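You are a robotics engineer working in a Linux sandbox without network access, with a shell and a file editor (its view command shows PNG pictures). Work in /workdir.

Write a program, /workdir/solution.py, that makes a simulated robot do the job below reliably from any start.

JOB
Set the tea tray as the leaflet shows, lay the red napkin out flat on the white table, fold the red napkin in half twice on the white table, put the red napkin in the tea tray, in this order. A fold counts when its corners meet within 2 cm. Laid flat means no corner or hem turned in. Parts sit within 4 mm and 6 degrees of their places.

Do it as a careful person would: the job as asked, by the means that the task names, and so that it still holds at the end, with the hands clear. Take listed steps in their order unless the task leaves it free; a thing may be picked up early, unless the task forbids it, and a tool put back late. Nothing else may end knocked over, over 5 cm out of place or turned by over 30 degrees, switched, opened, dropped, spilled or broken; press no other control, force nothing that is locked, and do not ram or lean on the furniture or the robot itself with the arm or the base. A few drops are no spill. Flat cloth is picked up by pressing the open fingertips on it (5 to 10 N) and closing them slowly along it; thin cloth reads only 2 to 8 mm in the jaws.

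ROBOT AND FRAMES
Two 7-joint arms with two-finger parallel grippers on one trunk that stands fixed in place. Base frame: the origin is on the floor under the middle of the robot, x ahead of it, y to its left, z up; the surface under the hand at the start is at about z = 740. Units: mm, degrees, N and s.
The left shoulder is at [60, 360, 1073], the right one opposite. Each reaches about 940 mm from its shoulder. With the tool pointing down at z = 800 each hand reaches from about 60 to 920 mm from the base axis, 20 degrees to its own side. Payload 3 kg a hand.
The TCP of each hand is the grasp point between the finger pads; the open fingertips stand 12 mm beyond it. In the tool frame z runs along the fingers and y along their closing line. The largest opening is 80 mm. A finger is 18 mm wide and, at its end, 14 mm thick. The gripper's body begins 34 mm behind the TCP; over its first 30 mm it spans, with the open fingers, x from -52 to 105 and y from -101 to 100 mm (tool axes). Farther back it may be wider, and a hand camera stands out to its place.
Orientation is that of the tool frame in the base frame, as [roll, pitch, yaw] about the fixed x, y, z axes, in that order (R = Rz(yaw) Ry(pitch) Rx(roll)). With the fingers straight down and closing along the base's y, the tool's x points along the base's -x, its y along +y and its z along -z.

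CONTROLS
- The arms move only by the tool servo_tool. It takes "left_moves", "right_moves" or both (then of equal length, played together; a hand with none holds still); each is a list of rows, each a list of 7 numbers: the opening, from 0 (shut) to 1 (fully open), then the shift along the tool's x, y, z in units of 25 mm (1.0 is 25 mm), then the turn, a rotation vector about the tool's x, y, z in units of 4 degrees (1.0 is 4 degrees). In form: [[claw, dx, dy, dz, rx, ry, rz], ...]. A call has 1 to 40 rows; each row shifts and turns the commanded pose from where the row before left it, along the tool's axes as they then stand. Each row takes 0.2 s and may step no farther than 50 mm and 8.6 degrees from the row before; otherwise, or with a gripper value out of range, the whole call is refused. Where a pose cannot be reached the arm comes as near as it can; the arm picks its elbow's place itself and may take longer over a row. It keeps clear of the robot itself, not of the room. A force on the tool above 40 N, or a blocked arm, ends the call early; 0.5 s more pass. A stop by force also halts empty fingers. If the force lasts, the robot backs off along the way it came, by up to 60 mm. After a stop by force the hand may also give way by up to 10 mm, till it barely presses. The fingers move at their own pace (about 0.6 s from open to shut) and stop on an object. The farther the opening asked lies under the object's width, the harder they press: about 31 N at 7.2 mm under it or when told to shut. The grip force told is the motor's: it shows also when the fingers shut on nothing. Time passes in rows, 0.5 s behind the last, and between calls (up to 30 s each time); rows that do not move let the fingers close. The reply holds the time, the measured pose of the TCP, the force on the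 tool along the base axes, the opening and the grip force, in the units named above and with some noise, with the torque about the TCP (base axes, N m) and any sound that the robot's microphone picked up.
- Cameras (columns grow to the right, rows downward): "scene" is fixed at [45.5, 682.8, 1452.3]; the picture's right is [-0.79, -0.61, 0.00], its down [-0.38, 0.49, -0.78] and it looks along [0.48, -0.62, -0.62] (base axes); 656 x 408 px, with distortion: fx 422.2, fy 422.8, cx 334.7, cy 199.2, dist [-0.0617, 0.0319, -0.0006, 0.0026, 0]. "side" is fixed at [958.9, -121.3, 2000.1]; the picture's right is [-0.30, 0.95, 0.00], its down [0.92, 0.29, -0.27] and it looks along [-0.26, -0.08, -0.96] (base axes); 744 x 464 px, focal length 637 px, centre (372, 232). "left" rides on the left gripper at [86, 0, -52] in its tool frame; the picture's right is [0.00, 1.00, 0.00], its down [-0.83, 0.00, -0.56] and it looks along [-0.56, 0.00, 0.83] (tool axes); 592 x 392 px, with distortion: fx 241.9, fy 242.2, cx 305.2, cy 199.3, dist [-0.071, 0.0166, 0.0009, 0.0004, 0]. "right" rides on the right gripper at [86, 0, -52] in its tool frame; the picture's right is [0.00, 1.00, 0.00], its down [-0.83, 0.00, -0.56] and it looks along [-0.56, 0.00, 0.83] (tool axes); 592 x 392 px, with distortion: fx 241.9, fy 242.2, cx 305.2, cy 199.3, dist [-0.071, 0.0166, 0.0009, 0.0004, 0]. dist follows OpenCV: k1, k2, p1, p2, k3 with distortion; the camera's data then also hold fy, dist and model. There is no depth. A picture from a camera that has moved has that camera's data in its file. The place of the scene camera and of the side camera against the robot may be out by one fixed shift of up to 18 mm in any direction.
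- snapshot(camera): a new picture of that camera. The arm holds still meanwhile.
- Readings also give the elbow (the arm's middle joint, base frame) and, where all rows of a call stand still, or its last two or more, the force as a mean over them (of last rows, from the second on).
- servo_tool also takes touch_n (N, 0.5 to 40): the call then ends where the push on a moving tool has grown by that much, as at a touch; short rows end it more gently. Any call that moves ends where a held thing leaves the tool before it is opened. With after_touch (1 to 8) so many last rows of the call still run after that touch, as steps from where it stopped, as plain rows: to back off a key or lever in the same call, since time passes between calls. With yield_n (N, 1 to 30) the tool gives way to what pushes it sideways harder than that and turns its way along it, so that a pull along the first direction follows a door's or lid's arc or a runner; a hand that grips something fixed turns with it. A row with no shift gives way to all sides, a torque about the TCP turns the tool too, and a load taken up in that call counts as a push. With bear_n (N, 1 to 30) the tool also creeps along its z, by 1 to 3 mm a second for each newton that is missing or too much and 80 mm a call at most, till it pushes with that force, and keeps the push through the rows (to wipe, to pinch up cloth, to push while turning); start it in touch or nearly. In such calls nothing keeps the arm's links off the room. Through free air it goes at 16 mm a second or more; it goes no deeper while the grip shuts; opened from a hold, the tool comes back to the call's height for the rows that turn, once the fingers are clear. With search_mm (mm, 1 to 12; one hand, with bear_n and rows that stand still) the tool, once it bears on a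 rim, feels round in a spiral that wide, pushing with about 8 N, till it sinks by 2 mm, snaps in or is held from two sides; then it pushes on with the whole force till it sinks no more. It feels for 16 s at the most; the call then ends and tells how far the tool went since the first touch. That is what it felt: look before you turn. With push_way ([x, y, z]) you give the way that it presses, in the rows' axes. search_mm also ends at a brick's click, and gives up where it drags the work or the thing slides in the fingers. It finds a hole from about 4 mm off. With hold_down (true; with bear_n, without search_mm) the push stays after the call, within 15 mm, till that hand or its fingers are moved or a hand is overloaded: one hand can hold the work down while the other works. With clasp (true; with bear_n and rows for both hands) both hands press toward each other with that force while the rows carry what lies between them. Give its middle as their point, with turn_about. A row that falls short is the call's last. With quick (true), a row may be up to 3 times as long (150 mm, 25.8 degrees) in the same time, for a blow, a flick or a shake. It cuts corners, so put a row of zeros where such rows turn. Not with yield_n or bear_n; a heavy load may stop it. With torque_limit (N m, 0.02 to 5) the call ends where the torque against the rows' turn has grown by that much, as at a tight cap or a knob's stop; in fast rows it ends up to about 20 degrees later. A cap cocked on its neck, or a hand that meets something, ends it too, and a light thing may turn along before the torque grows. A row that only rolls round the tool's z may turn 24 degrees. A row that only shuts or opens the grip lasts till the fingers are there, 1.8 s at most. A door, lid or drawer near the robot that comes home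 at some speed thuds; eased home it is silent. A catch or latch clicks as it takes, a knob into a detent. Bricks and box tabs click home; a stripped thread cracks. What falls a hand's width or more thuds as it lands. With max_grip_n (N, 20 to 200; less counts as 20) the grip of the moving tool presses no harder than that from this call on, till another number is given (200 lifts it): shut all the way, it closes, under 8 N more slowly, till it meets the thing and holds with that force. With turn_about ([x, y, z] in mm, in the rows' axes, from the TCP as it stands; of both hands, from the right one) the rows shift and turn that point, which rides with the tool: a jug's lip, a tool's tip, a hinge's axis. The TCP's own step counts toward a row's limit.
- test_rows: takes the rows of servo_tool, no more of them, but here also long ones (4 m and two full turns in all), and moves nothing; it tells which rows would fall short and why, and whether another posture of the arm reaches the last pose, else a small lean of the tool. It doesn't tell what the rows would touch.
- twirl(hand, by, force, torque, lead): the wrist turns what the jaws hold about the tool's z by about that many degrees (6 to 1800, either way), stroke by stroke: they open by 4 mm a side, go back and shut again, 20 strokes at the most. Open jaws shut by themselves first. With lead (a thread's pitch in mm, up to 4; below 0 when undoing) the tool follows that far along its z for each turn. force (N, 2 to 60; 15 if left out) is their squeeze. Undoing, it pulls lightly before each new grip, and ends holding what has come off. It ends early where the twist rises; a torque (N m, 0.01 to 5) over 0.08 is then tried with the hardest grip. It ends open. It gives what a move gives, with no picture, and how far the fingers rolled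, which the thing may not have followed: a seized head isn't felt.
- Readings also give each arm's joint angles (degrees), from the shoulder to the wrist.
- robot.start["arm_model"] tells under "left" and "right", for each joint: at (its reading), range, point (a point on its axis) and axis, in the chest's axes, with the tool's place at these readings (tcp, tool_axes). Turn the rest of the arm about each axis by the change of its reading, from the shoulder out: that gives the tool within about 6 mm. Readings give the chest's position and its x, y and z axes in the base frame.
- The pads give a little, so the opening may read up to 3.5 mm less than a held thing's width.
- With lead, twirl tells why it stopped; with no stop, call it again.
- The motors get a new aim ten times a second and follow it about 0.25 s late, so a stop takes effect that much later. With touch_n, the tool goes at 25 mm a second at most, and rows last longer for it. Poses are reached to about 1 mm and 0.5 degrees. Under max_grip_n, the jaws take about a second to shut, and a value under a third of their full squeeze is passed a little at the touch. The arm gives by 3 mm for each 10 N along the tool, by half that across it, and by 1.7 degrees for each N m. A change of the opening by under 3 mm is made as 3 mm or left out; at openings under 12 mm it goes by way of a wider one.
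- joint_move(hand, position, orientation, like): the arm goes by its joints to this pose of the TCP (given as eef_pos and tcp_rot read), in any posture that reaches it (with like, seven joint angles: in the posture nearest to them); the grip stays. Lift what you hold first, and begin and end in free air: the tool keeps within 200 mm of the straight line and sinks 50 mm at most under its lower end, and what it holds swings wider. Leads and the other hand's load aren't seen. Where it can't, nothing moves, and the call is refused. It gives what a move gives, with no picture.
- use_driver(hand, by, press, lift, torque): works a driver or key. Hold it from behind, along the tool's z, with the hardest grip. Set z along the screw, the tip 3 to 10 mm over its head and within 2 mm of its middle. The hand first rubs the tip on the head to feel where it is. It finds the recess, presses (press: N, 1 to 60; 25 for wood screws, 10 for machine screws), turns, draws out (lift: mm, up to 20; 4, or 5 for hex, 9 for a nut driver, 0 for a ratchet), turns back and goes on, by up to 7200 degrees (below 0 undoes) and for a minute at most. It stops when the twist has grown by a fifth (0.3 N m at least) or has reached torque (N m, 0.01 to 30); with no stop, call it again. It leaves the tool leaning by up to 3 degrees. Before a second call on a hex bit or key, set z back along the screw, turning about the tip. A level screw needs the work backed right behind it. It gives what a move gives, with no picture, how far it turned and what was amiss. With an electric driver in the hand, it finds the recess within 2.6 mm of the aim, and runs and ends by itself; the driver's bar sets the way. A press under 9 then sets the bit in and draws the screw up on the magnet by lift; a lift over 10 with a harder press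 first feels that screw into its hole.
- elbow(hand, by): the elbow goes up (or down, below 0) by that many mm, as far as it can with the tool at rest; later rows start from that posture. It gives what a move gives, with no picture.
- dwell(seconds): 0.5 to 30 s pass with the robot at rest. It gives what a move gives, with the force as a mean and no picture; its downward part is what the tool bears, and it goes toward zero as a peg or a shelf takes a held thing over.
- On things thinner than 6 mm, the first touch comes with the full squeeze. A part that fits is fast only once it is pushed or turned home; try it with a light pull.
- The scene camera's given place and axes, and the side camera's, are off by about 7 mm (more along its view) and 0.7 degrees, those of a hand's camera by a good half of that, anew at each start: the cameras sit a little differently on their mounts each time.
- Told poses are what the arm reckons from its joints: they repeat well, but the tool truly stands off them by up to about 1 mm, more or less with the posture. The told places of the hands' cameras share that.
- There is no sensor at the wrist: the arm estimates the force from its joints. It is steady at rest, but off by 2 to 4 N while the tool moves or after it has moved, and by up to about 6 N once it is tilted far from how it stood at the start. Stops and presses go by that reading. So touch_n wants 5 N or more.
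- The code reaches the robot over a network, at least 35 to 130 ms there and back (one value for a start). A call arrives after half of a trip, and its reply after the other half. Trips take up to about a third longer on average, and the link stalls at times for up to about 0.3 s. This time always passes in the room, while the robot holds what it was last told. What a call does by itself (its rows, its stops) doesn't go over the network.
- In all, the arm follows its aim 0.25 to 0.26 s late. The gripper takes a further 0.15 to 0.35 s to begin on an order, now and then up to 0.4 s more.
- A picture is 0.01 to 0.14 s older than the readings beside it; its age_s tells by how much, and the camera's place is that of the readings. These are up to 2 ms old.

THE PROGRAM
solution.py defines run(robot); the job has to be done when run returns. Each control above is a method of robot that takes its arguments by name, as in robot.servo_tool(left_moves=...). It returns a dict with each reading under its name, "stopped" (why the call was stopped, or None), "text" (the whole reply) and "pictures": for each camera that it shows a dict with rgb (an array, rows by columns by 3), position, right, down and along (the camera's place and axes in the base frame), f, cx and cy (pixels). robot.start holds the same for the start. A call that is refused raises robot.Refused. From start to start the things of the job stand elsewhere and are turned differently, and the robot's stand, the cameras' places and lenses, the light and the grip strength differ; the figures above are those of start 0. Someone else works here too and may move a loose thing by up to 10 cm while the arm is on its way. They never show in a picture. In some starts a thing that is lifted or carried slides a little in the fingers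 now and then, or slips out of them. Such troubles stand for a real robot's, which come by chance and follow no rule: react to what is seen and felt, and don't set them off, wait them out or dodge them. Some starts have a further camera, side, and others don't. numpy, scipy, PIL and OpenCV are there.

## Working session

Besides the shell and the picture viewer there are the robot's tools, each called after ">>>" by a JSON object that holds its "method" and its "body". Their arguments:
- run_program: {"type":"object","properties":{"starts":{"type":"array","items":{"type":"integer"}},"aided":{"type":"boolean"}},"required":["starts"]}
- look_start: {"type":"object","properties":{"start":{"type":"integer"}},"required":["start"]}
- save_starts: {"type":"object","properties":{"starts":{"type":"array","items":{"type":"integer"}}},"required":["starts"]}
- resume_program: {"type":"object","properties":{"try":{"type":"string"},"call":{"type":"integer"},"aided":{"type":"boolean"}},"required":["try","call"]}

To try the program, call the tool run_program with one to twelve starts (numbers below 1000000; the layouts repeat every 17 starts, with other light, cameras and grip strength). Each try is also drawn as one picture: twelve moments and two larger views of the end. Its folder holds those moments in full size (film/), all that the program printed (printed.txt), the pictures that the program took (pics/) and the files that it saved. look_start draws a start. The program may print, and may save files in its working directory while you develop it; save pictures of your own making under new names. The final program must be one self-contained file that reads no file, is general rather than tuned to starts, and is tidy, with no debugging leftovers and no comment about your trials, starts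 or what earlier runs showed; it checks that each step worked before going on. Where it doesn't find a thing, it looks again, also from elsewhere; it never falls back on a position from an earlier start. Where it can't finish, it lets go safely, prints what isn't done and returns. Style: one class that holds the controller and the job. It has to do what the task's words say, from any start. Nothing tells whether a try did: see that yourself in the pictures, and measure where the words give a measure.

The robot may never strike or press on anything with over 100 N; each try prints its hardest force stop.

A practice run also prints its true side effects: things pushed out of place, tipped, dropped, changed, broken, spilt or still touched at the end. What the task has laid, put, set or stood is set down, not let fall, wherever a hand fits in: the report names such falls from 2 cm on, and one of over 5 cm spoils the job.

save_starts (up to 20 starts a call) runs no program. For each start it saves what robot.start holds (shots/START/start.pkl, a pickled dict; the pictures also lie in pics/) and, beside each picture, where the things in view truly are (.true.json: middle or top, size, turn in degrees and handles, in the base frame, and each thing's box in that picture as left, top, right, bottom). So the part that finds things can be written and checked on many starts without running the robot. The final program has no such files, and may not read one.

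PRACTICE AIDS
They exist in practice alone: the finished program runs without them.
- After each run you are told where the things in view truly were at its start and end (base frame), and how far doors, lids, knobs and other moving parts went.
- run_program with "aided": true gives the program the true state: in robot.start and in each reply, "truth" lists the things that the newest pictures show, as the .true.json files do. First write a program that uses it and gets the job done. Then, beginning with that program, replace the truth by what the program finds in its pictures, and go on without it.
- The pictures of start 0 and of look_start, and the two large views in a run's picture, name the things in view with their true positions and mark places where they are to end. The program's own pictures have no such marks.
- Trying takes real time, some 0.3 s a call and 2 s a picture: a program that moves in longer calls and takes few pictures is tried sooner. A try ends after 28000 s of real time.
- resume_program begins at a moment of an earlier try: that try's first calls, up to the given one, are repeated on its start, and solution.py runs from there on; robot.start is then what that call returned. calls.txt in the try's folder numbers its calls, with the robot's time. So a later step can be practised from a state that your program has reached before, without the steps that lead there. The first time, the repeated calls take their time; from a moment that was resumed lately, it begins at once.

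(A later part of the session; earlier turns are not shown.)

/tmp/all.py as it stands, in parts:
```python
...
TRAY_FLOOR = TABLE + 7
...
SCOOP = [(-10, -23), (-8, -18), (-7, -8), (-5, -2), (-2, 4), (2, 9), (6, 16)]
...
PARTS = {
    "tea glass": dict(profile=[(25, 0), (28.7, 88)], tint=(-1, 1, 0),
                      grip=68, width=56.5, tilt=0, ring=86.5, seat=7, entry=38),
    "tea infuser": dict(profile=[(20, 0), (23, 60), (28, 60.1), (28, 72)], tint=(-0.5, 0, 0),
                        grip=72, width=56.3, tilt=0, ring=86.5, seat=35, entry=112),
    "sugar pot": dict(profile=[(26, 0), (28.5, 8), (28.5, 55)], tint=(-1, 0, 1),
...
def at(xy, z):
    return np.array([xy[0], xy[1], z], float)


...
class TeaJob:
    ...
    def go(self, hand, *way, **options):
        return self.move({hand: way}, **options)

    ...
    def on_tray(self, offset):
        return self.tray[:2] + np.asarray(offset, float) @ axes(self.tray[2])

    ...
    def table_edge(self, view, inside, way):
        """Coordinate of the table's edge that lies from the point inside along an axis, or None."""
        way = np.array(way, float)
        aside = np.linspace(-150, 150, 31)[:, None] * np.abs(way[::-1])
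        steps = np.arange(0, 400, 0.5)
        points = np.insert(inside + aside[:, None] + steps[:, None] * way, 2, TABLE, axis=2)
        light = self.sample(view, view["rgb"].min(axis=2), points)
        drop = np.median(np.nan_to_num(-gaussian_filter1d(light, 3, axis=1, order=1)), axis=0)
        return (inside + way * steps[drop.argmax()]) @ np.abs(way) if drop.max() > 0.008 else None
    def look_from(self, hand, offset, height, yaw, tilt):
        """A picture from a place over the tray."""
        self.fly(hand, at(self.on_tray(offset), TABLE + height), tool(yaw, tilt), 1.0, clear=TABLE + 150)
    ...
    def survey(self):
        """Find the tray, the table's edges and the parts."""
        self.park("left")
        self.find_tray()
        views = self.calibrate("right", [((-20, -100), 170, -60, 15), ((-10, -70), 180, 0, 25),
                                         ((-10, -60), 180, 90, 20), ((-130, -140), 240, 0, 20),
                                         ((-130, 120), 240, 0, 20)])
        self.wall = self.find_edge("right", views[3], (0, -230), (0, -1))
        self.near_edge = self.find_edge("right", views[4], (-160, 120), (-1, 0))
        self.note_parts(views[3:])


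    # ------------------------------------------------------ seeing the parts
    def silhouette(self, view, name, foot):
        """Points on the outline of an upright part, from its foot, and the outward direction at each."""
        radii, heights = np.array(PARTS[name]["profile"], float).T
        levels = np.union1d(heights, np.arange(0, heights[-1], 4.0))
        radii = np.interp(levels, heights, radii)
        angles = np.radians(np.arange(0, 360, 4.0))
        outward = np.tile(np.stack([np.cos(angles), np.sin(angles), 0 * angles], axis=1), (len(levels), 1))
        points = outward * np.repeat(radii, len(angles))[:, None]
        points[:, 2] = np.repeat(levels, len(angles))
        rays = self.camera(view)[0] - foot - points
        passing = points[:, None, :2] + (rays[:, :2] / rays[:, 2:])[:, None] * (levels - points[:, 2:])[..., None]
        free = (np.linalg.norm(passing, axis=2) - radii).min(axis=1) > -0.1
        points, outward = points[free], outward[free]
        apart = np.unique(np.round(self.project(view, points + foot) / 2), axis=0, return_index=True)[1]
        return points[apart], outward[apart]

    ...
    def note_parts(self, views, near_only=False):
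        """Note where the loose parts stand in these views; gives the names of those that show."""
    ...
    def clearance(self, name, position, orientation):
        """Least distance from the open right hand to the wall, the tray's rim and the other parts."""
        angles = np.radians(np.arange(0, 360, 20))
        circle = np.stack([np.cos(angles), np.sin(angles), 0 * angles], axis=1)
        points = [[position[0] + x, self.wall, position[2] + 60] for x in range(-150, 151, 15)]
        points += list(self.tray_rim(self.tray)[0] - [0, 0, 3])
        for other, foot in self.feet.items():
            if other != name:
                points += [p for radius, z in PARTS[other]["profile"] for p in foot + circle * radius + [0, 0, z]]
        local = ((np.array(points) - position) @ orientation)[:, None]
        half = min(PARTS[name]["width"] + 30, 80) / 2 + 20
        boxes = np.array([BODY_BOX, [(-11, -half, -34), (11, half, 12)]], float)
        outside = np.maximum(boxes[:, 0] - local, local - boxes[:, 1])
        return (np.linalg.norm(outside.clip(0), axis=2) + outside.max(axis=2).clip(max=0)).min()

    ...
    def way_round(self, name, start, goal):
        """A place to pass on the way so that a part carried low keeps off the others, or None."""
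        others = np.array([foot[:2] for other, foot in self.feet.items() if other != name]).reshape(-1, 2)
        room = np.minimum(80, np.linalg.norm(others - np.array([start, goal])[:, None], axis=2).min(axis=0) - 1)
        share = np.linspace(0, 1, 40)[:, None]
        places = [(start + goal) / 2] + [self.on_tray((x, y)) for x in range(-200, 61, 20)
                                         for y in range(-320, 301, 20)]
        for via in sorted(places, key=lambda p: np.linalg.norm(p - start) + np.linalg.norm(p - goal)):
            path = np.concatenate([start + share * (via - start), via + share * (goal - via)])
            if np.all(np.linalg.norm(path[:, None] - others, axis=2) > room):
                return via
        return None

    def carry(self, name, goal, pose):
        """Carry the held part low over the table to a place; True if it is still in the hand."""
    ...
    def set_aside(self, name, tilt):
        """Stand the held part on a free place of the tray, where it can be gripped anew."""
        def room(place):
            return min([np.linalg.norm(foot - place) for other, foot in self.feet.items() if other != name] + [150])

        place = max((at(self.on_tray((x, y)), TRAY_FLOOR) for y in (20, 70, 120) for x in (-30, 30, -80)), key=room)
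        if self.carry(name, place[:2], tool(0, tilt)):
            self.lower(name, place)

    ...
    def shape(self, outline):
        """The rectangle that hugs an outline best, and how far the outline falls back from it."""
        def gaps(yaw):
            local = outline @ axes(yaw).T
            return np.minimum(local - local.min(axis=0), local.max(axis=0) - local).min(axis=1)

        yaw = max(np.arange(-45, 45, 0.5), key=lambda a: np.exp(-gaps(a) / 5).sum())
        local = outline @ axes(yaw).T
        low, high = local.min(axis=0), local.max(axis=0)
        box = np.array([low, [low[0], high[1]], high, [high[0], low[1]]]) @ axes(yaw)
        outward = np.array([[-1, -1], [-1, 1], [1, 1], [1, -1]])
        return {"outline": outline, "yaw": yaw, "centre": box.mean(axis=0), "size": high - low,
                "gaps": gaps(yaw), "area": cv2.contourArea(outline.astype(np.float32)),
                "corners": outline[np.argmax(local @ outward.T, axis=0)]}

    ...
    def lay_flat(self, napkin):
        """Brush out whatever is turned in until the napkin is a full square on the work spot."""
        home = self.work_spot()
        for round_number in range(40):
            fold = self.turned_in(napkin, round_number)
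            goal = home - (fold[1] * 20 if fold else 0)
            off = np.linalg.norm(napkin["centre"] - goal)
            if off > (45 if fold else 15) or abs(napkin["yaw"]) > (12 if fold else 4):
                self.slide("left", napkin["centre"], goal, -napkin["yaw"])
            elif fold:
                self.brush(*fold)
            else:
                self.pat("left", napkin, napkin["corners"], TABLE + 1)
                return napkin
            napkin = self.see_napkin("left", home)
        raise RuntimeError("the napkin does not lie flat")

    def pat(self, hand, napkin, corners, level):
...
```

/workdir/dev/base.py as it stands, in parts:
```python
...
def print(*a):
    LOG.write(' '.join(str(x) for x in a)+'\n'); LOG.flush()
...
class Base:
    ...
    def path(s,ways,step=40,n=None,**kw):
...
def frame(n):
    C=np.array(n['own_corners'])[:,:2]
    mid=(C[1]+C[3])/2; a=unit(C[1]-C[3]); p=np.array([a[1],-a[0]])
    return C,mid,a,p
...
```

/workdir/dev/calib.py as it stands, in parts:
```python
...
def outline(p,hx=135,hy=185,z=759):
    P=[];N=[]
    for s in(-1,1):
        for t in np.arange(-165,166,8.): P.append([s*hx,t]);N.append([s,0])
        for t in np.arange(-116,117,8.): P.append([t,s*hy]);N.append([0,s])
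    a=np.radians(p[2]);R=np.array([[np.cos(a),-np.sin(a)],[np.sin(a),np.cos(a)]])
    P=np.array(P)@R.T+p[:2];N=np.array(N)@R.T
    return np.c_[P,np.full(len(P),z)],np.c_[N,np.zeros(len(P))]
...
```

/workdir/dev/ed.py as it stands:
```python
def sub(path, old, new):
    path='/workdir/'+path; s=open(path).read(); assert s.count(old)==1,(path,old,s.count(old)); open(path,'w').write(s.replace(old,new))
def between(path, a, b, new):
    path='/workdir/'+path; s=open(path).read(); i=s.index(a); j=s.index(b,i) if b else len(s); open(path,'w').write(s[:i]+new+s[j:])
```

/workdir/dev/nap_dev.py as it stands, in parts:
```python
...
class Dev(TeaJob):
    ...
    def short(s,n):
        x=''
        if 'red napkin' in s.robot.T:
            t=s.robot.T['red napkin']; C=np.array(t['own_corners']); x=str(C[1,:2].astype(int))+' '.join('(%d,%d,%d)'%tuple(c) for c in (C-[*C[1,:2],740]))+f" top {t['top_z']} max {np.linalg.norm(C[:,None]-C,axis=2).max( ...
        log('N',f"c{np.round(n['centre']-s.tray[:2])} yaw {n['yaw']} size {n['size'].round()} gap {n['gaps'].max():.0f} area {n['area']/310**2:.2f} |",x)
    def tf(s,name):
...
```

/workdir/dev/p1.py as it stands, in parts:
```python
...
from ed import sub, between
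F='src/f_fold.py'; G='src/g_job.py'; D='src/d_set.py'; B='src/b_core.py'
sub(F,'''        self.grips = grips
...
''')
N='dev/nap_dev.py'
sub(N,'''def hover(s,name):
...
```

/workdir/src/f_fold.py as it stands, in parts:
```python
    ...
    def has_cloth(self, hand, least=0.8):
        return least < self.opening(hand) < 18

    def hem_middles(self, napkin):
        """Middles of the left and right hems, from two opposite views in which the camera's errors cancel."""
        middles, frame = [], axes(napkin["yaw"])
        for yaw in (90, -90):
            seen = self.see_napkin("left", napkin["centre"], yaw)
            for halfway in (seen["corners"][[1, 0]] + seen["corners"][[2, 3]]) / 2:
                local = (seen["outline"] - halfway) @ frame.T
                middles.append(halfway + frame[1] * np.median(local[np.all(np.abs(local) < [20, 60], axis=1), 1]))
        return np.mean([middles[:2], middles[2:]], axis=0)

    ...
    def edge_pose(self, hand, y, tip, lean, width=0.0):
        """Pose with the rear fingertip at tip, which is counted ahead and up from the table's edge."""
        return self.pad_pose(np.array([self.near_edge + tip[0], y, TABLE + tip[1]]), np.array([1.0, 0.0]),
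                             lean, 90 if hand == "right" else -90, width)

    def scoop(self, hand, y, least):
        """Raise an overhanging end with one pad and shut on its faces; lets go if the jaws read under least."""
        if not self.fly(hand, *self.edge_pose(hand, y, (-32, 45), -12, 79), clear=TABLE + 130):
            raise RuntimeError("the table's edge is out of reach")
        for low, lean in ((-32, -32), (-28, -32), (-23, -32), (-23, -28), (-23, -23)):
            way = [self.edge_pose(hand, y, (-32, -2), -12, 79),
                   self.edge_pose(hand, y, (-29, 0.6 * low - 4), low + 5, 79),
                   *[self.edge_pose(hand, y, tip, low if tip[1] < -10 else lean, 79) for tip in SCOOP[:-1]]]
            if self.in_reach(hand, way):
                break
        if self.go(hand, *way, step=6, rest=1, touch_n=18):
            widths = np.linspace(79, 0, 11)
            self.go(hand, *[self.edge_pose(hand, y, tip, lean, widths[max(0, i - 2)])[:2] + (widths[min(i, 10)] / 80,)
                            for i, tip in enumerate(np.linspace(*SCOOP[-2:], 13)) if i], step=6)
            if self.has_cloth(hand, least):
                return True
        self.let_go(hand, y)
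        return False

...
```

```bash
cd /workdir; python - <<'E'
import sys; sys.path.insert(0,'dev')
from ed import *
sub('src/d_parts.py','''        passing = points[:, None, :2] + (rays[:, :2] / rays[:, 2:])[:, None] * (levels - points[:, 2:])[..., None]
''','''        slopes = rays[:, :2] / rays[:, 2:]
        passing = points[:, None, :2] + slopes[:, None] * (levels - points[:, 2:])[..., None]
''')
sub('src/d_set.py','''                points += [p for radius, z in PARTS[other]["profile"] for p in foot + circle * radius + [0, 0, z]]
''','''                for radius, height in PARTS[other]["profile"]:
                    points += list(foot + circle * radius + [0, 0, height])
''')
sub('src/d_set.py','''        room = np.minimum(80, np.linalg.norm(others - np.array([start, goal])[:, None], axis=2).min(axis=0) - 1)
''','''        at_ends = np.linalg.norm(others - np.array([start, goal])[:, None], axis=2).min(axis=0)
        room = np.minimum(80, at_ends - 1)
''')
between('src/d_set.py','''        def room(place):''','''        if self.carry(name, place[:2]''','''        others = [foot for other, foot in self.feet.items() if other != name]
        places = [at(self.on_tray((x, y)), TRAY_FLOOR) for y in (20, 70, 120) for x in (-30, 30, -80)]
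        place = max(places, key=lambda p: min([150] + [np.linalg.norm(foot - p) for foot in others]))
''')
sub('src/f_fold.py','''                middles.append(halfway + frame[1] * np.median(local[np.all(np.abs(local) < [20, 60], axis=1), 1]))
''','''                hem = local[np.all(np.abs(local) < [20, 60], axis=1), 1]
                middles.append(halfway + frame[1] * np.median(hem))
''')
sub('src/f_fold.py','''"""Raise an overhanging end with one pad and shut on its faces; lets go if the jaws read under least."""''','''"""Raise an overhanging end with one pad and shut on it; lets go if the jaws read under least."""''')
between('src/f_fold.py','''            widths = np.linspace(79, 0, 11)''','''            if self.has_cloth(hand, least):
                return True
        self.let_go''','''            # The jaws follow two rows late, so each pose is reckoned for the width of two rows before.
            widths, tips = np.linspace(79, 0, 11), np.linspace(*SCOOP[-2:], 13)
            self.go(hand, *[(*self.edge_pose(hand, y, tips[i], lean, widths[max(0, i - 2)])[:2],
                             widths[min(i, 10)] / 80) for i in range(1, 13)], step=6)
''')
sub('src/e_flat.py','''                "gaps": gaps(yaw), "area": cv2.contourArea(outline.astype(np.float32)),
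                "corners": outline[np.argmax(local @ outward.T, axis=0)]}''','''                "gaps": gaps(yaw), "corners": outline[np.argmax(local @ outward.T, axis=0)]}''')
sub('dev/nap_dev.py',''' area {n['area']/310**2:.2f}''','')
sub('src/c_tray.py','''if drop.max() > 0.008 else None
''','''if drop.max() > 0.008 else None

''')
sub('src/c_tray.py','''        self.note_parts(views[3:])

''','''        self.note_parts(views[3:])
''')
sub('src/e_flat.py','''        raise RuntimeError("the napkin does not lie flat")
''','''        raise RuntimeError("the napkin does not lie flat")
''')
E
cat src/[a-g]_*.py > /tmp/all.py; awk 'length>110{print FNR": "length": "$0}' /tmp/all.py; python - <<'E'
s=open('/tmp/all.py').read().split('\n')
for i,l in enumerate(s):
    if l.startswith('    def ') and s[i-1].strip(): print('no blank before',i+1,l)
    if l=='' and s[i-1]=='' and i+1<len(s) and s[i+1].startswith('    '): print('double blank',i+1)
compile('\n'.join(s),'x','exec')
E
grep -n "area" dev/st.py dev/*.py | head
```

```text
(no output)
```

```bash
cd /workdir; cat src/[a-g]_*.py > solution.py; python -c "import solution; print(solution.run)"; grep -c "" solution.py; grep -n -E "dbg|truth|open\(" solution.py
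```

```text
<function run at 0x7ffa2b2093a0>
1090
```

>>> {"method": "run_program", "body": {"starts": [204,205,206,207,208,209,210,211,212,213,214,215]}}

```text
start 204: the program ran to its end; ended at 498 s after 243 calls; force stops 0; side effects: none; picture: runs/077_start204/film.png
truly, at the start (base frame, mm): tea glass middle [531.0, 30.0, 784.0], turned -82.0 degrees; tea infuser middle [610.0, -426.0, 776.0], turned -148.0 degrees; sugar pot middle [525.0, -297.0, 768.0], turned -134.0 degrees; sugar pot lid middle [522.0, -53.0, 756.0], turned 75.0 degrees; milk jug middle [496.0, -150.0, 774.0], turned 91.0 degrees; red napkin middle [694.0, 279.0, 744.0], its own corners [[735.0, 251.0, 741.0], [798.0, 460.0, 741.0], [662.0, 246.0, 741.0], [583.0, 105.0, 741.0]], 70% lying open; white table top [775.0, -67.0, 740.0], turned 90.0 degrees; tea tray top [725.0, -112.0, 747.0], turned -90.0 degrees; tea tray middle [725.0, -160.0, 750.0], turned -90.0 degrees
truly, at the end (base frame, mm): tea glass middle [811.0, -290.0, 791.0], turned -82.0 degrees; tea infuser middle [812.0, -289.0, 811.0], turned -149.0 degrees; sugar pot middle [725.0, -289.0, 775.0], turned -133.0 degrees; sugar pot lid middle [724.0, -289.0, 811.0], turned 73.0 degrees; milk jug middle [637.0, -288.0, 781.0], turned 91.0 degrees; red napkin middle [711.0, -93.0, 750.0], its own corners [[635.0, -17.0, 749.0], [637.0, -16.0, 749.0], [638.0, -24.0, 752.0], [638.0, -23.0, 748.0]], 26% lying open; white table top [775.0, -67.0, 740.0], turned 90.0 degrees; tea tray top [725.0, -112.0, 747.0], turned -90.0 degrees; pizza box right lid wing middle [540.0, 709.0, 741.0], turned to 0.0 degrees (shut 90.0, open 0.0); pizza box lid flap middle [658.0, 590.0, 741.0],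 turned to 0.0 degrees (shut 90.0, open 0.0); pizza box lid middle [658.0, 713.0, 741.0], turned to 0.0 degrees (shut 90.0, open 0.0)
truly, parts that move: pizza box right lid wing turns from 90 (shut) to 0 (open) degrees: 0 at the start, 0 to 0 on the way, 0 at the end; pizza box lid flap turns from 90 (shut) to 0 (open) degrees: 0 at the start, 0 to 0 on the way, 0 at the end; pizza box lid turns from 90 (shut) to 0 (open) degrees: 0 at the start, 0 to 0 on the way, 0 at the end; pizza box left lid wing turns from 90 (shut) to 0 (open) degrees: 0 at the start, 0 to 0 on the way, 0 at the end; pizza box left back ear turns from 90 (shut) to 0 (open) degrees: 0 at the start, 0 to 0 on the way, 0 at the end; pizza box back wall turns from 90 (shut) to 0 (open) degrees: -0 at the start, -0 to -0 on the way, -0 at the end
The tray is set, and the napkin lies folded in it.

start 205: the program ran to its end; ended at 461 s after 220 calls; force stops 0; side effects: none; picture: runs/077_start205/film.png
truly, at the start (base frame, mm): tea glass middle [505.0, -33.0, 784.0], turned 56.0 degrees; tea infuser middle [534.0, -444.0, 776.0], turned 124.0 degrees; sugar pot middle [532.0, -573.0, 768.0], turned -118.0 degrees; sugar pot lid middle [513.0, -275.0, 756.0], turned -137.0 degrees; milk jug middle [499.0, -177.0, 774.0], turned 156.0 degrees; red napkin middle [755.0, 161.0, 744.0], its own corners [[794.0, 128.0, 741.0], [869.0, 336.0, 741.0], [722.0, 130.0, 741.0], [634.0, -7.0, 741.0]], 71% lying open; white table top [775.0, -167.0, 740.0], turned 90.0 degrees; tea tray top [725.0, -212.0, 747.0], turned -90.0 degrees; tea tray middle [725.0, -260.0, 750.0], turned -90.0 degrees
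truly, at the end (base frame, mm): tea glass middle [813.0, -390.0, 791.0], turned 56.0 degrees; tea infuser middle [813.0, -390.0, 811.0], turned 121.0 degrees; sugar pot middle [724.0, -389.0, 775.0], turned -118.0 degrees; sugar pot lid middle [724.0, -389.0, 811.0], turned 132.0 degrees; milk jug middle [638.0, -390.0, 781.0], turned 155.0 degrees; red napkin middle [712.0, -192.0, 750.0], its own corners [[642.0, -115.0, 749.0], [640.0, -113.0, 750.0], [641.0, -124.0, 754.0], [644.0, -120.0, 748.0]], 26% lying open; white table top [775.0, -167.0, 740.0], turned 90.0 degrees; tea tray top [725.0, -212.0, 747.0], turned -90.0 degrees; pizza box right lid wing middle [540.0, 609.0, 741.0], turned to 0.0 degrees (shut 90.0, open 0.0); pizza box right back ear middle [531.0, 740.0, 741.0], turned to 0.0 degrees (shut 90.0, open 0.0); pizza box lid middle [658.0, 613.0, 741.0], turned to 0.0 degrees (shut 90.0, open 0.0); pizza box back wall middle [658.0, 740.0, 741.0], turned to -0.0 degrees (shut 90.0, open 0.0); pizza box lid flap middle [658.0, 490.0, 741.0], turned to 0.0 degrees (shut 90.0, open 0.0)
truly, parts that move: pizza box right lid wing turns from 90 (shut) to 0 (open) degrees: 0 at the start, 0 to 0 on the way, 0 at the end; pizza box right back ear turns from 90 (shut) to 0 (open) degrees: 0 at the start, 0 to 0 on the way, 0 at the end; pizza box lid turns from 90 (shut) to 0 (open) degrees: 0 at the start, 0 to 0 on the way, 0 at the end; pizza box back wall turns from 90 (shut) to 0 (open) degrees: -0 at the start, -0 to -0 on the way, -0 at the end; pizza box lid flap turns from 90 (shut) to 0 (open) degrees: 0 at the start, 0 to 0 on the way, 0 at the end; pizza box left lid wing turns from 90 (shut) to 0 (open) degrees: 0 at the start, 0 to 0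 on the way, 0 at the end; pizza box left back ear turns from 90 (shut) to 0 (open) degrees: 0 at the start, 0 to 0 on the way, 0 at the end
The tray is set, and the napkin lies folded in it.

start 206: the program ran to its end; ended at 465 s after 229 calls; force stops 0; side effects: none; picture: runs/077_start206/film.png
truly, at the start (base frame, mm): tea glass middle [459.0, -109.0, 784.0], turned 72.0 degrees; tea infuser middle [479.0, -538.0, 776.0], turned -97.0 degrees; sugar pot middle [464.0, -427.0, 768.0], turned -91.0 degrees; sugar pot lid middle [456.0, -192.0, 756.0], turned 86.0 degrees; milk jug middle [457.0, -340.0, 774.0], turned -67.0 degrees; red napkin middle [684.0, 133.0, 744.0], its own corners [[712.0, 90.0, 741.0], [843.0, 268.0, 741.0], [643.0, 113.0, 741.0], [520.0, 8.0, 741.0]], 71% lying open; white table top [725.0, -217.0, 740.0], turned 90.0 degrees; tea tray top [675.0, -262.0, 747.0], turned -90.0 degrees; tea tray middle [675.0, -310.0, 750.0], turned -90.0 degrees
truly, at the end (base frame, mm): tea glass middle [761.0, -439.0, 791.0], turned 78.0 degrees; tea infuser middle [761.0, -439.0, 811.0], turned -97.0 degrees; sugar pot middle [675.0, -438.0, 775.0], turned -136.0 degrees; sugar pot lid middle [674.0, -438.0, 811.0], turned 86.0 degrees; milk jug middle [588.0, -439.0, 781.0], turned -67.0 degrees; red napkin middle [659.0, -243.0, 749.0], its own corners [[588.0, -164.0, 749.0], [589.0, -163.0, 749.0], [592.0, -172.0, 755.0], [591.0, -170.0, 748.0]], 26% lying open; white table top [725.0, -217.0, 740.0], turned 90.0 degrees; tea tray top [675.0, -262.0, 747.0], turned -90.0 degrees; pizza box right back ear middle [481.0, 690.0, 741.0], turned to 0.0 degrees (shut 90.0, open 0.0); pizza box right lid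 wing middle [490.0, 559.0, 741.0], turned to 0.0 degrees (shut 90.0, open 0.0); pizza box right side middle [481.0, 822.0, 741.0], turned to 0.0 degrees (shut 90.0, open 0.0); pizza box back wall middle [608.0, 690.0, 741.0], turned to -0.0 degrees (shut 90.0, open 0.0); pizza box lid middle [608.0, 563.0, 741.0], turned to 0.0 degrees (shut 90.0, open 0.0); pizza box middle [608.0, 822.0, 741.0], turned -180.0 degrees; pizza box lid flap middle [608.0, 440.0, 741.0], turned to 0.0 degrees (shut 90.0, open 0.0); tea tray middle [675.0, -310.0, 750.0], turned -90.0 degrees
truly, parts that move: pizza box right back ear turns from 90 (shut) to 0 (open) degrees: 0 at the start, 0 to 0 on the way, 0 at the end; pizza box right lid wing turns from 90 (shut) to 0 (open) degrees: 0 at the start, 0 to 0 on the way, 0 at the end; pizza box right side turns from 90 (shut) to 0 (open) degrees: 0 at the start, 0 to 0 on the way, 0 at the end; pizza box back wall turns from 90 (shut) to 0 (open) degrees: -0 at the start, -0 to -0 on the way, -0 at the end; pizza box lid turns from 90 (shut) to 0 (open) degrees: 0 at the start, 0 to 0 on the way, 0 at the end; pizza box lid flap turns from 90 (shut) to 0 (open) degrees: 0 at the start, 0 to 0 on the way, 0 at the end; pizza box left lid wing turns from 90 (shut) to 0 (open) degrees: 0 at the start, 0 to 0 on the way, 0 at the end
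The tray is set, and the napkin lies folded in it.

start 207: the program ran to its end; ended at 480 s after 231 calls; force stops 0; side effects: none; picture: runs/077_start207/film.png
truly, at the start (base frame, mm): tea glass middle [481.0, -27.0, 784.0], turned -146.0 degrees; tea infuser middle [570.0, -508.0, 776.0], turned 27.0 degrees; sugar pot middle [539.0, -332.0, 768.0], turned 103.0 degrees; sugar pot lid middle [539.0, -120.0, 756.0], turned -78.0 degrees; milk jug middle [511.0, -244.0, 774.0], turned 112.0 degrees; red napkin middle [669.0, 195.0, 744.0], its own corners [[701.0, 156.0, 741.0], [819.0, 341.0, 741.0], [630.0, 172.0, 741.0], [514.0, 59.0, 741.0]], 71% lying open; white table top [775.0, -167.0, 740.0], turned 90.0 degrees; tea tray top [725.0, -212.0, 747.0], turned -90.0 degrees; tea tray middle [725.0, -260.0, 750.0], turned -90.0 degrees
truly, at the end (base frame, mm): tea glass middle [812.0, -390.0, 791.0], turned -146.0 degrees; tea infuser middle [811.0, -391.0, 811.0], turned 27.0 degrees; sugar pot middle [725.0, -391.0, 775.0], turned 43.0 degrees; sugar pot lid middle [725.0, -391.0, 811.0], turned -19.0 degrees; milk jug middle [639.0, -390.0, 781.0], turned 112.0 degrees; red napkin middle [706.0, -194.0, 750.0], its own corners [[639.0, -114.0, 749.0], [638.0, -110.0, 750.0], [642.0, -117.0, 751.0], [640.0, -122.0, 748.0]], 26% lying open; white table top [775.0, -167.0, 740.0], turned 90.0 degrees; tea tray top [725.0, -212.0, 747.0], turned -90.0 degrees; pizza box right lid wing middle [540.0, 609.0, 741.0], turned to 0.0 degrees (shut 90.0, open 0.0); pizza box lid middle [658.0, 613.0, 741.0], turned to 0.0 degrees (shut 90.0, open 0.0); pizza box lid flap middle [658.0, 490.0, 741.0], turned to 0.0 degrees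 (shut 90.0, open 0.0)
truly, parts that move: pizza box right lid wing turns from 90 (shut) to 0 (open) degrees: 0 at the start, 0 to 0 on the way, 0 at the end; pizza box lid turns from 90 (shut) to 0 (open) degrees: 0 at the start, 0 to 0 on the way, 0 at the end; pizza box lid flap turns from 90 (shut) to 0 (open) degrees: 0 at the start, 0 to 0 on the way, 0 at the end; pizza box left lid wing turns from 90 (shut) to 0 (open) degrees: 0 at the start, 0 to 0 on the way, 0 at the end; pizza box back wall turns from 90 (shut) to 0 (open) degrees: -0 at the start, -0 to -0 on the way, -0 at the end
The tray is set, and the napkin lies folded in it.

start 208: the program ran to its end; ended at 150 s after 83 calls; force stops 0; side effects: none; picture: runs/077_start208/film.png
truly, at the start (base frame, mm): tea glass middle [372.0, -89.0, 784.0], turned 69.0 degrees; tea infuser middle [379.0, -534.0, 776.0], turned -179.0 degrees; sugar pot middle [490.0, -608.0, 768.0], turned -135.0 degrees; sugar pot lid middle [388.0, -200.0, 756.0], turned 163.0 degrees; milk jug middle [329.0, -315.0, 774.0], turned 27.0 degrees; red napkin middle [588.0, 85.0, 744.0], its own corners [[623.0, 48.0, 741.0], [724.0, 243.0, 741.0], [551.0, 58.0, 741.0], [447.0, -65.0, 741.0]], 70% lying open; white table top [625.0, -217.0, 740.0], turned 90.0 degrees; tea tray top [575.0, -262.0, 747.0], turned -90.0 degrees; tea tray middle [575.0, -310.0, 750.0], turned -90.0 degrees
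truly, at the end (base frame, mm): tea glass middle [663.0, -440.0, 791.0], turned 70.0 degrees; tea infuser middle [366.0, -598.0, 765.0], turned 172.0 degrees; sugar pot middle [490.0, -608.0, 768.0], turned -135.0 degrees; sugar pot lid middle [388.0, -200.0, 756.0], turned 163.0 degrees; milk jug middle [329.0, -315.0, 774.0], turned 27.0 degrees; red napkin middle [588.0, 85.0, 744.0], its own corners [[623.0, 48.0, 741.0], [724.0, 243.0, 741.0], [551.0, 58.0, 741.0], [447.0, -65.0, 741.0]], 70% lying open; white table top [625.0, -217.0, 740.0], turned 90.0 degrees; tea tray top [575.0, -262.0, 747.0], turned -90.0 degrees; pizza box right lid wing middle [390.0, 559.0, 741.0], turned to 0.0 degrees (shut 90.0, open 0.0); pizza box lid middle [508.0, 563.0, 741.0], turned to 0.0 degrees (shut 90.0, open 0.0); tea tray middle [575.0, -310.0, 750.0], turned -90.0 degrees; pizza box lid flap middle [508.0, 440.0, 741.0], turned to 0.0 degrees (shut 90.0, open 0.0); pizza box left lid wing middle [625.0, 559.0, 741.0], turned to 0.0 degrees (shut 90.0, open 0.0)
truly, parts that move: pizza box right lid wing turns from 90 (shut) to 0 (open) degrees: 0 at the start, 0 to 0 on the way, 0 at the end; pizza box lid turns from 90 (shut) to 0 (open) degrees: 0 at the start, 0 to 0 on the way, 0 at the end; pizza box lid flap turns from 90 (shut) to 0 (open) degrees: 0 at the start, 0 to 0 on the way, 0 at the end; pizza box left lid wing turns from 90 (shut) to 0 (open) degrees: 0 at the start, 0 to 0 on the way, 0 at the end
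Not done: set the tea tray, lay the napkin flat, fold it once, fold it again, put it in the tray, check the tea set; the tea infuser cannot be found standing.

start 209: the program ran to its end; ended at 492 s after 238 calls; force stops 0; side effects: none; picture: runs/077_start209/film.png
truly, at the start (base frame, mm): tea glass middle [466.0, -47.0, 784.0], turned -137.0 degrees; tea infuser middle [492.0, -501.0, 776.0], turned -153.0 degrees; sugar pot middle [471.0, -364.0, 768.0], turned -169.0 degrees; sugar pot lid middle [452.0, -154.0, 756.0], turned -41.0 degrees; milk jug middle [461.0, -252.0, 774.0], turned 153.0 degrees; red napkin middle [624.0, 192.0, 744.0], its own corners [[663.0, 162.0, 741.0], [733.0, 370.0, 741.0], [591.0, 160.0, 741.0], [507.0, 21.0, 741.0]], 71% lying open; white table top [725.0, -167.0, 740.0], turned 90.0 degrees; tea tray top [675.0, -212.0, 747.0], turned -90.0 degrees; tea tray middle [675.0, -260.0, 750.0], turned -90.0 degrees; pizza box lid flap middle [608.0, 490.0, 741.0], turned to 0.0 degrees (shut 90.0, open 0.0)
truly, at the end (base frame, mm): tea glass middle [763.0, -389.0, 791.0], turned -137.0 degrees; tea infuser middle [762.0, -389.0, 811.0], turned -150.0 degrees; sugar pot middle [675.0, -389.0, 775.0], turned 146.0 degrees; sugar pot lid middle [674.0, -390.0, 811.0], turned 34.0 degrees; milk jug middle [589.0, -389.0, 781.0], turned 154.0 degrees; red napkin middle [660.0, -191.0, 749.0], its own corners [[588.0, -110.0, 748.0], [592.0, -110.0, 749.0], [593.0, -120.0, 755.0], [591.0, -118.0, 748.0]], 26% lying open; white table top [725.0, -167.0, 740.0], turned 90.0 degrees; tea tray top [675.0, -212.0, 747.0], turned -90.0 degrees; pizza box right lid wing middle [490.0, 609.0, 741.0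], turned to 0.0 degrees (shut 90.0, open 0.0); pizza box right back ear middle [481.0, 740.0, 741.0], turned to 0.0 degrees (shut 90.0, open 0.0); pizza box lid middle [608.0, 613.0, 741.0], turned to 0.0 degrees (shut 90.0, open 0.0); pizza box back wall middle [608.0, 740.0, 741.0], turned to -0.0 degrees (shut 90.0, open 0.0); pizza box right side middle [480.0, 872.0, 741.0], turned to 0.0 degrees (shut 90.0, open 0.0); pizza box lid flap middle [608.0, 490.0, 741.0], turned to 0.0 degrees (shut 90.0, open 0.0); pizza box middle [608.0, 872.0, 741.0], turned -180.0 degrees
truly, parts that move: pizza box lid flap turns from 90 (shut) to 0 (open) degrees: 0 at the start, 0 to 0 on the way, 0 at the end; pizza box right lid wing turns from 90 (shut) to 0 (open) degrees: 0 at the start, 0 to 0 on the way, 0 at the end; pizza box right back ear turns from 90 (shut) to 0 (open) degrees: 0 at the start, 0 to 0 on the way, 0 at the end; pizza box lid turns from 90 (shut) to 0 (open) degrees: 0 at the start, 0 to 0 on the way, 0 at the end; pizza box back wall turns from 90 (shut) to 0 (open) degrees: -0 at the start, -0 to -0 on the way, -0 at the end; pizza box right side turns from 90 (shut) to 0 (open) degrees: 0 at the start, 0 to 0 on the way, 0 at the end; pizza box left lid wing turns from 90 (shut) to 0 (open) degrees: 0 at the start, 0 to 0 on the way, 0 at the end; pizza box left back ear turns from 90 (shut) to 0 (open) degrees: 0 at the start, 0 to 0 on the way, 0 at the end
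The tray is set, and the napkin lies folded in it.

start 210: the program ran to its end; ended at 489 s after 239 calls; force stops 0; side effects: none; picture: runs/077_start210/film.png
truly, at the start (base frame, mm): tea glass middle [416.0, 10.0, 784.0], turned 124.0 degrees; tea infuser middle [437.0, -465.0, 776.0], turned 53.0 degrees; sugar pot middle [417.0, -356.0, 768.0], turned 29.0 degrees; sugar pot lid middle [424.0, -104.0, 756.0], turned 105.0 degrees; milk jug middle [437.0, -193.0, 774.0], turned 101.0 degrees; red napkin middle [546.0, 214.0, 744.0], its own corners [[584.0, 180.0, 741.0], [671.0, 381.0, 741.0], [512.0, 185.0, 741.0], [416.0, 53.0, 741.0]], 70% lying open; white table top [675.0, -117.0, 740.0], turned 90.0 degrees; tea tray top [625.0, -162.0, 747.0], turned -90.0 degrees; tea tray middle [625.0, -210.0, 750.0], turned -90.0 degrees
truly, at the end (base frame, mm): tea glass middle [711.0, -340.0, 791.0], turned 124.0 degrees; tea infuser middle [711.0, -339.0, 811.0], turned 52.0 degrees; sugar pot middle [626.0, -340.0, 775.0], turned 29.0 degrees; sugar pot lid middle [626.0, -340.0, 811.0], turned -180.0 degrees; milk jug middle [539.0, -340.0, 781.0], turned 102.0 degrees; red napkin middle [608.0, -142.0, 750.0], its own corners [[537.0, -64.0, 749.0], [539.0, -61.0, 749.0], [539.0, -71.0, 752.0], [541.0, -70.0, 748.0]], 26% lying open; white table top [675.0, -117.0, 740.0], turned 90.0 degrees; tea tray top [625.0, -162.0, 747.0], turned -90.0 degrees; pizza box right lid wing middle [440.0, 659.0, 741.0], turned to 0.0 degrees (shut 90.0, open 0.0); pizza box right back ear middle [431.0, 790.0, 741.0], turned to 0.0 degrees (shut 90.0, open 0.0); pizza box lid middle [558.0, 663.0, 741.0], turned to 0.0 degrees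 (shut 90.0, open 0.0); pizza box lid flap middle [558.0, 540.0, 741.0], turned to 0.0 degrees (shut 90.0, open 0.0); pizza box back wall middle [558.0, 790.0, 741.0], turned to -0.0 degrees (shut 90.0, open 0.0); pizza box left lid wing middle [675.0, 659.0, 741.0], turned to 0.0 degrees (shut 90.0, open 0.0); pizza box right side middle [430.0, 922.0, 741.0], turned to 0.0 degrees (shut 90.0, open 0.0)
truly, parts that move: pizza box right lid wing turns from 90 (shut) to 0 (open) degrees: 0 at the start, 0 to 0 on the way, 0 at the end; pizza box right back ear turns from 90 (shut) to 0 (open) degrees: 0 at the start, 0 to 0 on the way, 0 at the end; pizza box lid turns from 90 (shut) to 0 (open) degrees: 0 at the start, 0 to 0 on the way, 0 at the end; pizza box lid flap turns from 90 (shut) to 0 (open) degrees: 0 at the start, 0 to 0 on the way, 0 at the end; pizza box back wall turns from 90 (shut) to 0 (open) degrees: -0 at the start, -0 to -0 on the way, -0 at the end; pizza box left lid wing turns from 90 (shut) to 0 (open) degrees: 0 at the start, 0 to 0 on the way, 0 at the end; pizza box right side turns from 90 (shut) to 0 (open) degrees: 0 at the start, 0 to 0 on the way, 0 at the end
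The tray is set, and the napkin lies folded in it.

start 211: the program ran to its end; ended at 489 s after 245 calls; force stops 0; side effects: none; picture: runs/077_start211/film.png
truly, at the start (base frame, mm): tea glass middle [322.0, 116.0, 784.0], turned -125.0 degrees; tea infuser middle [422.0, -413.0, 776.0], turned 170.0 degrees; sugar pot middle [342.0, -216.0, 768.0], turned 89.0 degrees; sugar pot lid middle [290.0, 19.0, 756.0], turned -133.0 degrees; milk jug middle [325.0, -80.0, 774.0], turned 97.0 degrees; red napkin middle [442.0, 328.0, 744.0], its own corners [[479.0, 292.0, 741.0], [579.0, 487.0, 741.0], [405.0, 302.0, 741.0], [301.0, 179.0, 741.0]], 70% lying open; white table top [575.0, -17.0, 740.0], turned 90.0 degrees; tea tray top [525.0, -62.0, 747.0], turned -90.0 degrees; tea tray middle [525.0, -110.0, 750.0], turned -90.0 degrees; leaflet middle [782.0, -232.0, 873.0], turned -88.0 degrees; pizza box lid flap middle [458.0, 640.0, 741.0], turned to 0.0 degrees (shut 90.0, open 0.0)
truly, at the end (base frame, mm): tea glass middle [612.0, -238.0, 791.0], turned -125.0 degrees; tea infuser middle [613.0, -238.0, 811.0], turned 170.0 degrees; sugar pot middle [525.0, -239.0, 775.0], turned -1.0 degrees; sugar pot lid middle [524.0, -238.0, 811.0], turned -88.0 degrees; milk jug middle [438.0, -239.0, 781.0], turned 97.0 degrees; red napkin middle [510.0, -39.0, 749.0], its own corners [[435.0, 34.0, 748.0], [435.0, 36.0, 748.0], [438.0, 25.0, 755.0], [452.0, 18.0, 747.0]], 26% lying open; white table top [575.0, -17.0, 740.0], turned 90.0 degrees; tea tray top [525.0, -62.0, 747.0], turned -90.0 degrees; pizza box lid flap middle [458.0, 640.0, 741.0], turned to 0.0 degrees (shut 90.0, open 0.0); pizza box right lid wing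 middle [340.0, 759.0, 741.0], turned to 0.0 degrees (shut 90.0, open 0.0); pizza box lid middle [458.0, 763.0, 741.0], turned to 0.0 degrees (shut 90.0, open 0.0); pizza box left lid wing middle [575.0, 759.0, 741.0], turned to 0.0 degrees (shut 90.0, open 0.0); pizza box back wall middle [458.0, 890.0, 741.0], turned to -0.0 degrees (shut 90.0, open 0.0); pizza box right back ear middle [331.0, 890.0, 741.0], turned to 0.0 degrees (shut 90.0, open 0.0); pizza box left back ear middle [585.0, 890.0, 741.0], turned to 0.0 degrees (shut 90.0, open 0.0)
truly, parts that move: pizza box lid flap turns from 90 (shut) to 0 (open) degrees: 0 at the start, 0 to 0 on the way, 0 at the end; pizza box right lid wing turns from 90 (shut) to 0 (open) degrees: 0 at the start, 0 to 0 on the way, 0 at the end; pizza box lid turns from 90 (shut) to 0 (open) degrees: 0 at the start, 0 to 0 on the way, 0 at the end; pizza box left lid wing turns from 90 (shut) to 0 (open) degrees: 0 at the start, 0 to 0 on the way, 0 at the end; pizza box back wall turns from 90 (shut) to 0 (open) degrees: -0 at the start, -0 to -0 on the way, -0 at the end; pizza box right back ear turns from 90 (shut) to 0 (open) degrees: 0 at the start, 0 to 0 on the way, 0 at the end; pizza box left back ear turns from 90 (shut) to 0 (open) degrees: 0 at the start, 0 to 0 on the way, 0 at the end
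The tray is set, and the napkin lies folded in it.

start 212: the program ran to its end; ended at 494 s after 233 calls; force stops 0; side effects: none; picture: runs/077_start212/film.png
truly, at the start (base frame, mm): tea glass middle [434.0, -35.0, 784.0], turned 114.0 degrees; tea infuser middle [467.0, -451.0, 776.0], turned 146.0 degrees; sugar pot middle [435.0, -319.0, 768.0], turned 94.0 degrees; sugar pot lid middle [401.0, -123.0, 756.0], turned 78.0 degrees; milk jug middle [443.0, -208.0, 774.0], turned -90.0 degrees; red napkin middle [637.0, 171.0, 744.0], its own corners [[671.0, 133.0, 741.0], [777.0, 326.0, 741.0], [600.0, 146.0, 741.0], [492.0, 25.0, 741.0]], 70% lying open; white table top [675.0, -117.0, 740.0], turned 90.0 degrees; tea tray top [625.0, -162.0, 747.0], turned -90.0 degrees; tea tray middle [625.0, -210.0, 750.0], turned -90.0 degrees; leaflet middle [892.0, -188.0, 873.0], turned -89.0 degrees
truly, at the end (base frame, mm): tea glass middle [711.0, -338.0, 791.0], turned 113.0 degrees; tea infuser middle [711.0, -338.0, 811.0], turned 145.0 degrees; sugar pot middle [626.0, -339.0, 775.0], turned 64.0 degrees; sugar pot lid middle [626.0, -338.0, 811.0], turned 123.0 degrees; milk jug middle [539.0, -339.0, 781.0], turned -90.0 degrees; red napkin middle [609.0, -147.0, 750.0], its own corners [[543.0, -65.0, 749.0], [541.0, -65.0, 749.0], [543.0, -74.0, 753.0], [546.0, -73.0, 748.0]], 26% lying open; white table top [675.0, -117.0, 740.0], turned 90.0 degrees; tea tray top [625.0, -162.0, 747.0], turned -90.0 degrees; pizza box right lid wing middle [440.0, 659.0, 741.0], turned to 0.0 degrees (shut 90.0, open 0.0); pizza box lid middle [558.0, 663.0, 741.0], turned to 0.0 degrees (shut 90.0, open 0.0); pizza box lid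 flap middle [558.0, 540.0, 741.0], turned to 0.0 degrees (shut 90.0, open 0.0); pizza box back wall middle [558.0, 790.0, 741.0], turned to -0.0 degrees (shut 90.0, open 0.0); pizza box left lid wing middle [675.0, 659.0, 741.0], turned to 0.0 degrees (shut 90.0, open 0.0)
truly, parts that move: pizza box right lid wing turns from 90 (shut) to 0 (open) degrees: 0 at the start, 0 to 0 on the way, 0 at the end; pizza box lid turns from 90 (shut) to 0 (open) degrees: 0 at the start, 0 to 0 on the way, 0 at the end; pizza box lid flap turns from 90 (shut) to 0 (open) degrees: 0 at the start, 0 to 0 on the way, 0 at the end; pizza box back wall turns from 90 (shut) to 0 (open) degrees: -0 at the start, -0 to -0 on the way, -0 at the end; pizza box left lid wing turns from 90 (shut) to 0 (open) degrees: 0 at the start, 0 to 0 on the way, 0 at the end; pizza box left back ear turns from 90 (shut) to 0 (open) degrees: 0 at the start, 0 to 0 on the way, 0 at the end
The tray is set, and the napkin lies folded in it.

start 213: the program ran to its end; ended at 499 s after 243 calls; force stops 0; side effects: none; picture: runs/077_start213/film.png
truly, at the start (base frame, mm): tea glass middle [511.0, -114.0, 784.0], turned -93.0 degrees; tea infuser middle [504.0, -400.0, 776.0], turned 177.0 degrees; sugar pot middle [654.0, -578.0, 768.0], turned -51.0 degrees; sugar pot lid middle [539.0, -194.0, 756.0], turned 80.0 degrees; milk jug middle [540.0, -300.0, 774.0], turned 167.0 degrees; red napkin middle [666.0, 147.0, 744.0], its own corners [[705.0, 116.0, 741.0], [780.0, 322.0, 741.0], [633.0, 117.0, 741.0], [545.0, -21.0, 741.0]], 70% lying open; white table top [775.0, -217.0, 740.0], turned 90.0 degrees; tea tray top [725.0, -262.0, 747.0], turned -90.0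 degrees; tea tray middle [725.0, -310.0, 750.0], turned -90.0 degrees
truly, at the end (base frame, mm): tea glass middle [811.0, -438.0, 791.0], turned -93.0 degrees; tea infuser middle [811.0, -438.0, 811.0], turned 177.0 degrees; sugar pot middle [724.0, -440.0, 775.0], turned -52.0 degrees; sugar pot lid middle [724.0, -440.0, 811.0], turned 141.0 degrees; milk jug middle [639.0, -439.0, 781.0], turned 167.0 degrees; red napkin middle [712.0, -238.0, 750.0], its own corners [[634.0, -167.0, 749.0], [637.0, -164.0, 750.0], [639.0, -174.0, 755.0], [637.0, -172.0, 748.0]], 26% lying open; white table top [775.0, -217.0, 740.0], turned 90.0 degrees; tea tray top [725.0, -262.0, 747.0], turned -90.0 degrees; pizza box right back ear middle [531.0, 690.0, 741.0], turned to 0.0 degrees (shut 90.0, open 0.0); pizza box right lid wing middle [540.0, 559.0, 741.0], turned to 0.0 degrees (shut 90.0, open 0.0); pizza box right side middle [531.0, 822.0, 741.0], turned to 0.0 degrees (shut 90.0, open 0.0); pizza box back wall middle [658.0, 690.0, 741.0], turned to -0.0 degrees (shut 90.0, open 0.0); pizza box lid middle [658.0, 563.0, 741.0], turned to 0.0 degrees (shut 90.0, open 0.0)
truly, parts that move: pizza box right back ear turns from 90 (shut) to 0 (open) degrees: 0 at the start, 0 to 0 on the way, 0 at the end; pizza box right lid wing turns from 90 (shut) to 0 (open) degrees: 0 at the start, 0 to 0 on the way, 0 at the end; pizza box right side turns from 90 (shut) to 0 (open) degrees: 0 at the start, 0 to 0 on the way, 0 at the end; pizza box back wall turns from 90 (shut) to 0 (open) degrees: -0 at the start, -0 to -0 on the way, -0 at the end; pizza box lid turns from 90 (shut) to 0 (open) degrees: 0 at the start, 0 to 0 on the way, 0 at the end; pizza box lid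 flap turns from 90 (shut) to 0 (open) degrees: 0 at the start, 0 to 0 on the way, 0 at the end; pizza box left lid wing turns from 90 (shut) to 0 (open) degrees: 0 at the start, 0 to 0 on the way, 0 at the end
The tray is set, and the napkin lies folded in it.

start 214: the program ran to its end; ended at 486 s after 228 calls; force stops 0; side effects: none; picture: runs/077_start214/film.png
truly, at the start (base frame, mm): tea glass middle [419.0, 82.0, 784.0], turned -104.0 degrees; tea infuser middle [539.0, -453.0, 776.0], turned 56.0 degrees; sugar pot middle [481.0, -341.0, 768.0], turned 2.0 degrees; sugar pot lid middle [477.0, -37.0, 756.0], turned 53.0 degrees; milk jug middle [488.0, -256.0, 774.0], turned -174.0 degrees; red napkin middle [611.0, 226.0, 744.0], its own corners [[643.0, 189.0, 741.0], [757.0, 375.0, 741.0], [572.0, 202.0, 741.0], [460.0, 85.0, 741.0]], 72% lying open; white table top [725.0, -117.0, 740.0], turned 90.0 degrees; tea tray top [675.0, -162.0, 747.0], turned -90.0 degrees; tea tray middle [675.0, -210.0, 750.0], turned -90.0 degrees
truly, at the end (base frame, mm): tea glass middle [760.0, -339.0, 791.0], turned -104.0 degrees; tea infuser middle [761.0, -339.0, 811.0], turned 57.0 degrees; sugar pot middle [674.0, -339.0, 775.0], turned -43.0 degrees; sugar pot lid middle [673.0, -339.0, 811.0], turned 54.0 degrees; milk jug middle [589.0, -339.0, 781.0], turned -175.0 degrees; red napkin middle [660.0, -146.0, 749.0], its own corners [[590.0, -64.0, 749.0], [593.0, -64.0, 749.0], [593.0, -70.0, 750.0], [596.0, -70.0, 748.0]], 26% lying open; white table top [725.0, -117.0, 740.0], turned 90.0 degrees; tea tray top [675.0, -162.0, 747.0], turned -90.0 degrees; pizza box right lid wing middle [490.0, 659.0, 741.0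], turned to 0.0 degrees (shut 90.0, open 0.0); pizza box lid middle [608.0, 663.0, 741.0], turned to 0.0 degrees (shut 90.0, open 0.0); pizza box lid flap middle [608.0, 540.0, 741.0], turned to 0.0 degrees (shut 90.0, open 0.0)
truly, parts that move: pizza box lid turns from 90 (shut) to 0 (open) degrees: 0 at the start, 0 to 0 on the way, 0 at the end; pizza box lid flap turns from 90 (shut) to 0 (open) degrees: 0 at the start, 0 to 0 on the way, 0 at the end; pizza box right lid wing turns from 90 (shut) to 0 (open) degrees: 0 at the start, 0 to 0 on the way, 0 at the end; pizza box right back ear turns from 90 (shut) to 0 (open) degrees: 0 at the start, 0 to 0 on the way, 0 at the end; pizza box back wall turns from 90 (shut) to 0 (open) degrees: -0 at the start, -0 to -0 on the way, -0 at the end; pizza box right side turns from 90 (shut) to 0 (open) degrees: 0 at the start, 0 to 0 on the way, 0 at the end; pizza box left lid wing turns from 90 (shut) to 0 (open) degrees: 0 at the start, 0 to 0 on the way, 0 at the end
The tray is set, and the napkin lies folded in it.

start 215: the program ran to its end; ended at 556 s after 265 calls; force stops 0; side effects: none; picture: runs/077_start215/film.png
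truly, at the start (base frame, mm): tea glass middle [480.0, 73.0, 784.0], turned 149.0 degrees; tea infuser middle [482.0, -365.0, 776.0], turned 76.0 degrees; sugar pot middle [462.0, -239.0, 768.0], turned 86.0 degrees; sugar pot lid middle [483.0, -22.0, 756.0], turned 60.0 degrees; milk jug middle [468.0, -133.0, 774.0], turned -178.0 degrees; red napkin middle [622.0, 289.0, 744.0], its own corners [[662.0, 258.0, 741.0], [736.0, 464.0, 741.0], [589.0, 257.0, 741.0], [503.0, 120.0, 741.0]], 71% lying open; white table top [725.0, -67.0, 740.0], turned 90.0 degrees; tea tray top [675.0, -112.0, 747.0], turned -90.0 degrees; tea tray middle [675.0, -160.0, 750.0], turned -90.0 degrees; leaflet middle [934.0, -174.0, 873.0], turned -87.0 degrees
truly, at the end (base frame, mm): tea glass middle [762.0, -289.0, 791.0], turned 149.0 degrees; tea infuser middle [762.0, -289.0, 811.0], turned 76.0 degrees; sugar pot middle [674.0, -289.0, 775.0], turned 56.0 degrees; sugar pot lid middle [673.0, -289.0, 811.0], turned 149.0 degrees; milk jug middle [590.0, -290.0, 781.0], turned -178.0 degrees; red napkin middle [669.0, -98.0, 754.0], its own corners [[583.0, -15.0, 748.0], [604.0, -7.0, 749.0], [579.0, -38.0, 760.0], [640.0, -120.0, 747.0]], 28% lying open; white table top [725.0, -67.0, 740.0], turned 90.0 degrees; tea tray top [675.0, -112.0, 747.0], turned -90.0 degrees; pizza box right lid wing middle [490.0, 709.0, 741.0], turned to 0.0 degrees (shut 90.0, open 0.0); pizza box lid flap middle [608.0, 590.0, 741.0], turned to 0.0 degrees (shut 90.0, open 0.0); pizza box lid middle [608.0, 713.0, 741.0], turned to 0.0 degrees (shut 90.0, open 0.0)
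truly, parts that move: pizza box right lid wing turns from 90 (shut) to 0 (open) degrees: 0 at the start, 0 to 0 on the way, 0 at the end; pizza box lid flap turns from 90 (shut) to 0 (open) degrees: 0 at the start, 0 to 0 on the way, 0 at the end; pizza box lid turns from 90 (shut) to 0 (open) degrees: 0 at the start, 0 to 0 on the way, 0 at the end; pizza box back wall turns from 90 (shut) to 0 (open) degrees: -0 at the start, -0 to -0 on the way, -0 at the end; pizza box left lid wing turns from 90 (shut) to 0 (open) degrees: 0 at the start, 0 to 0 on the way, 0 at the end; pizza box left back ear turns from 90 (shut) to 0 (open) degrees: 0 at the start, 0 to 0 on the way, 0 at the end
Not done: put it in the tray, check the tea set; the napkin does not lie folded within the tray.
```

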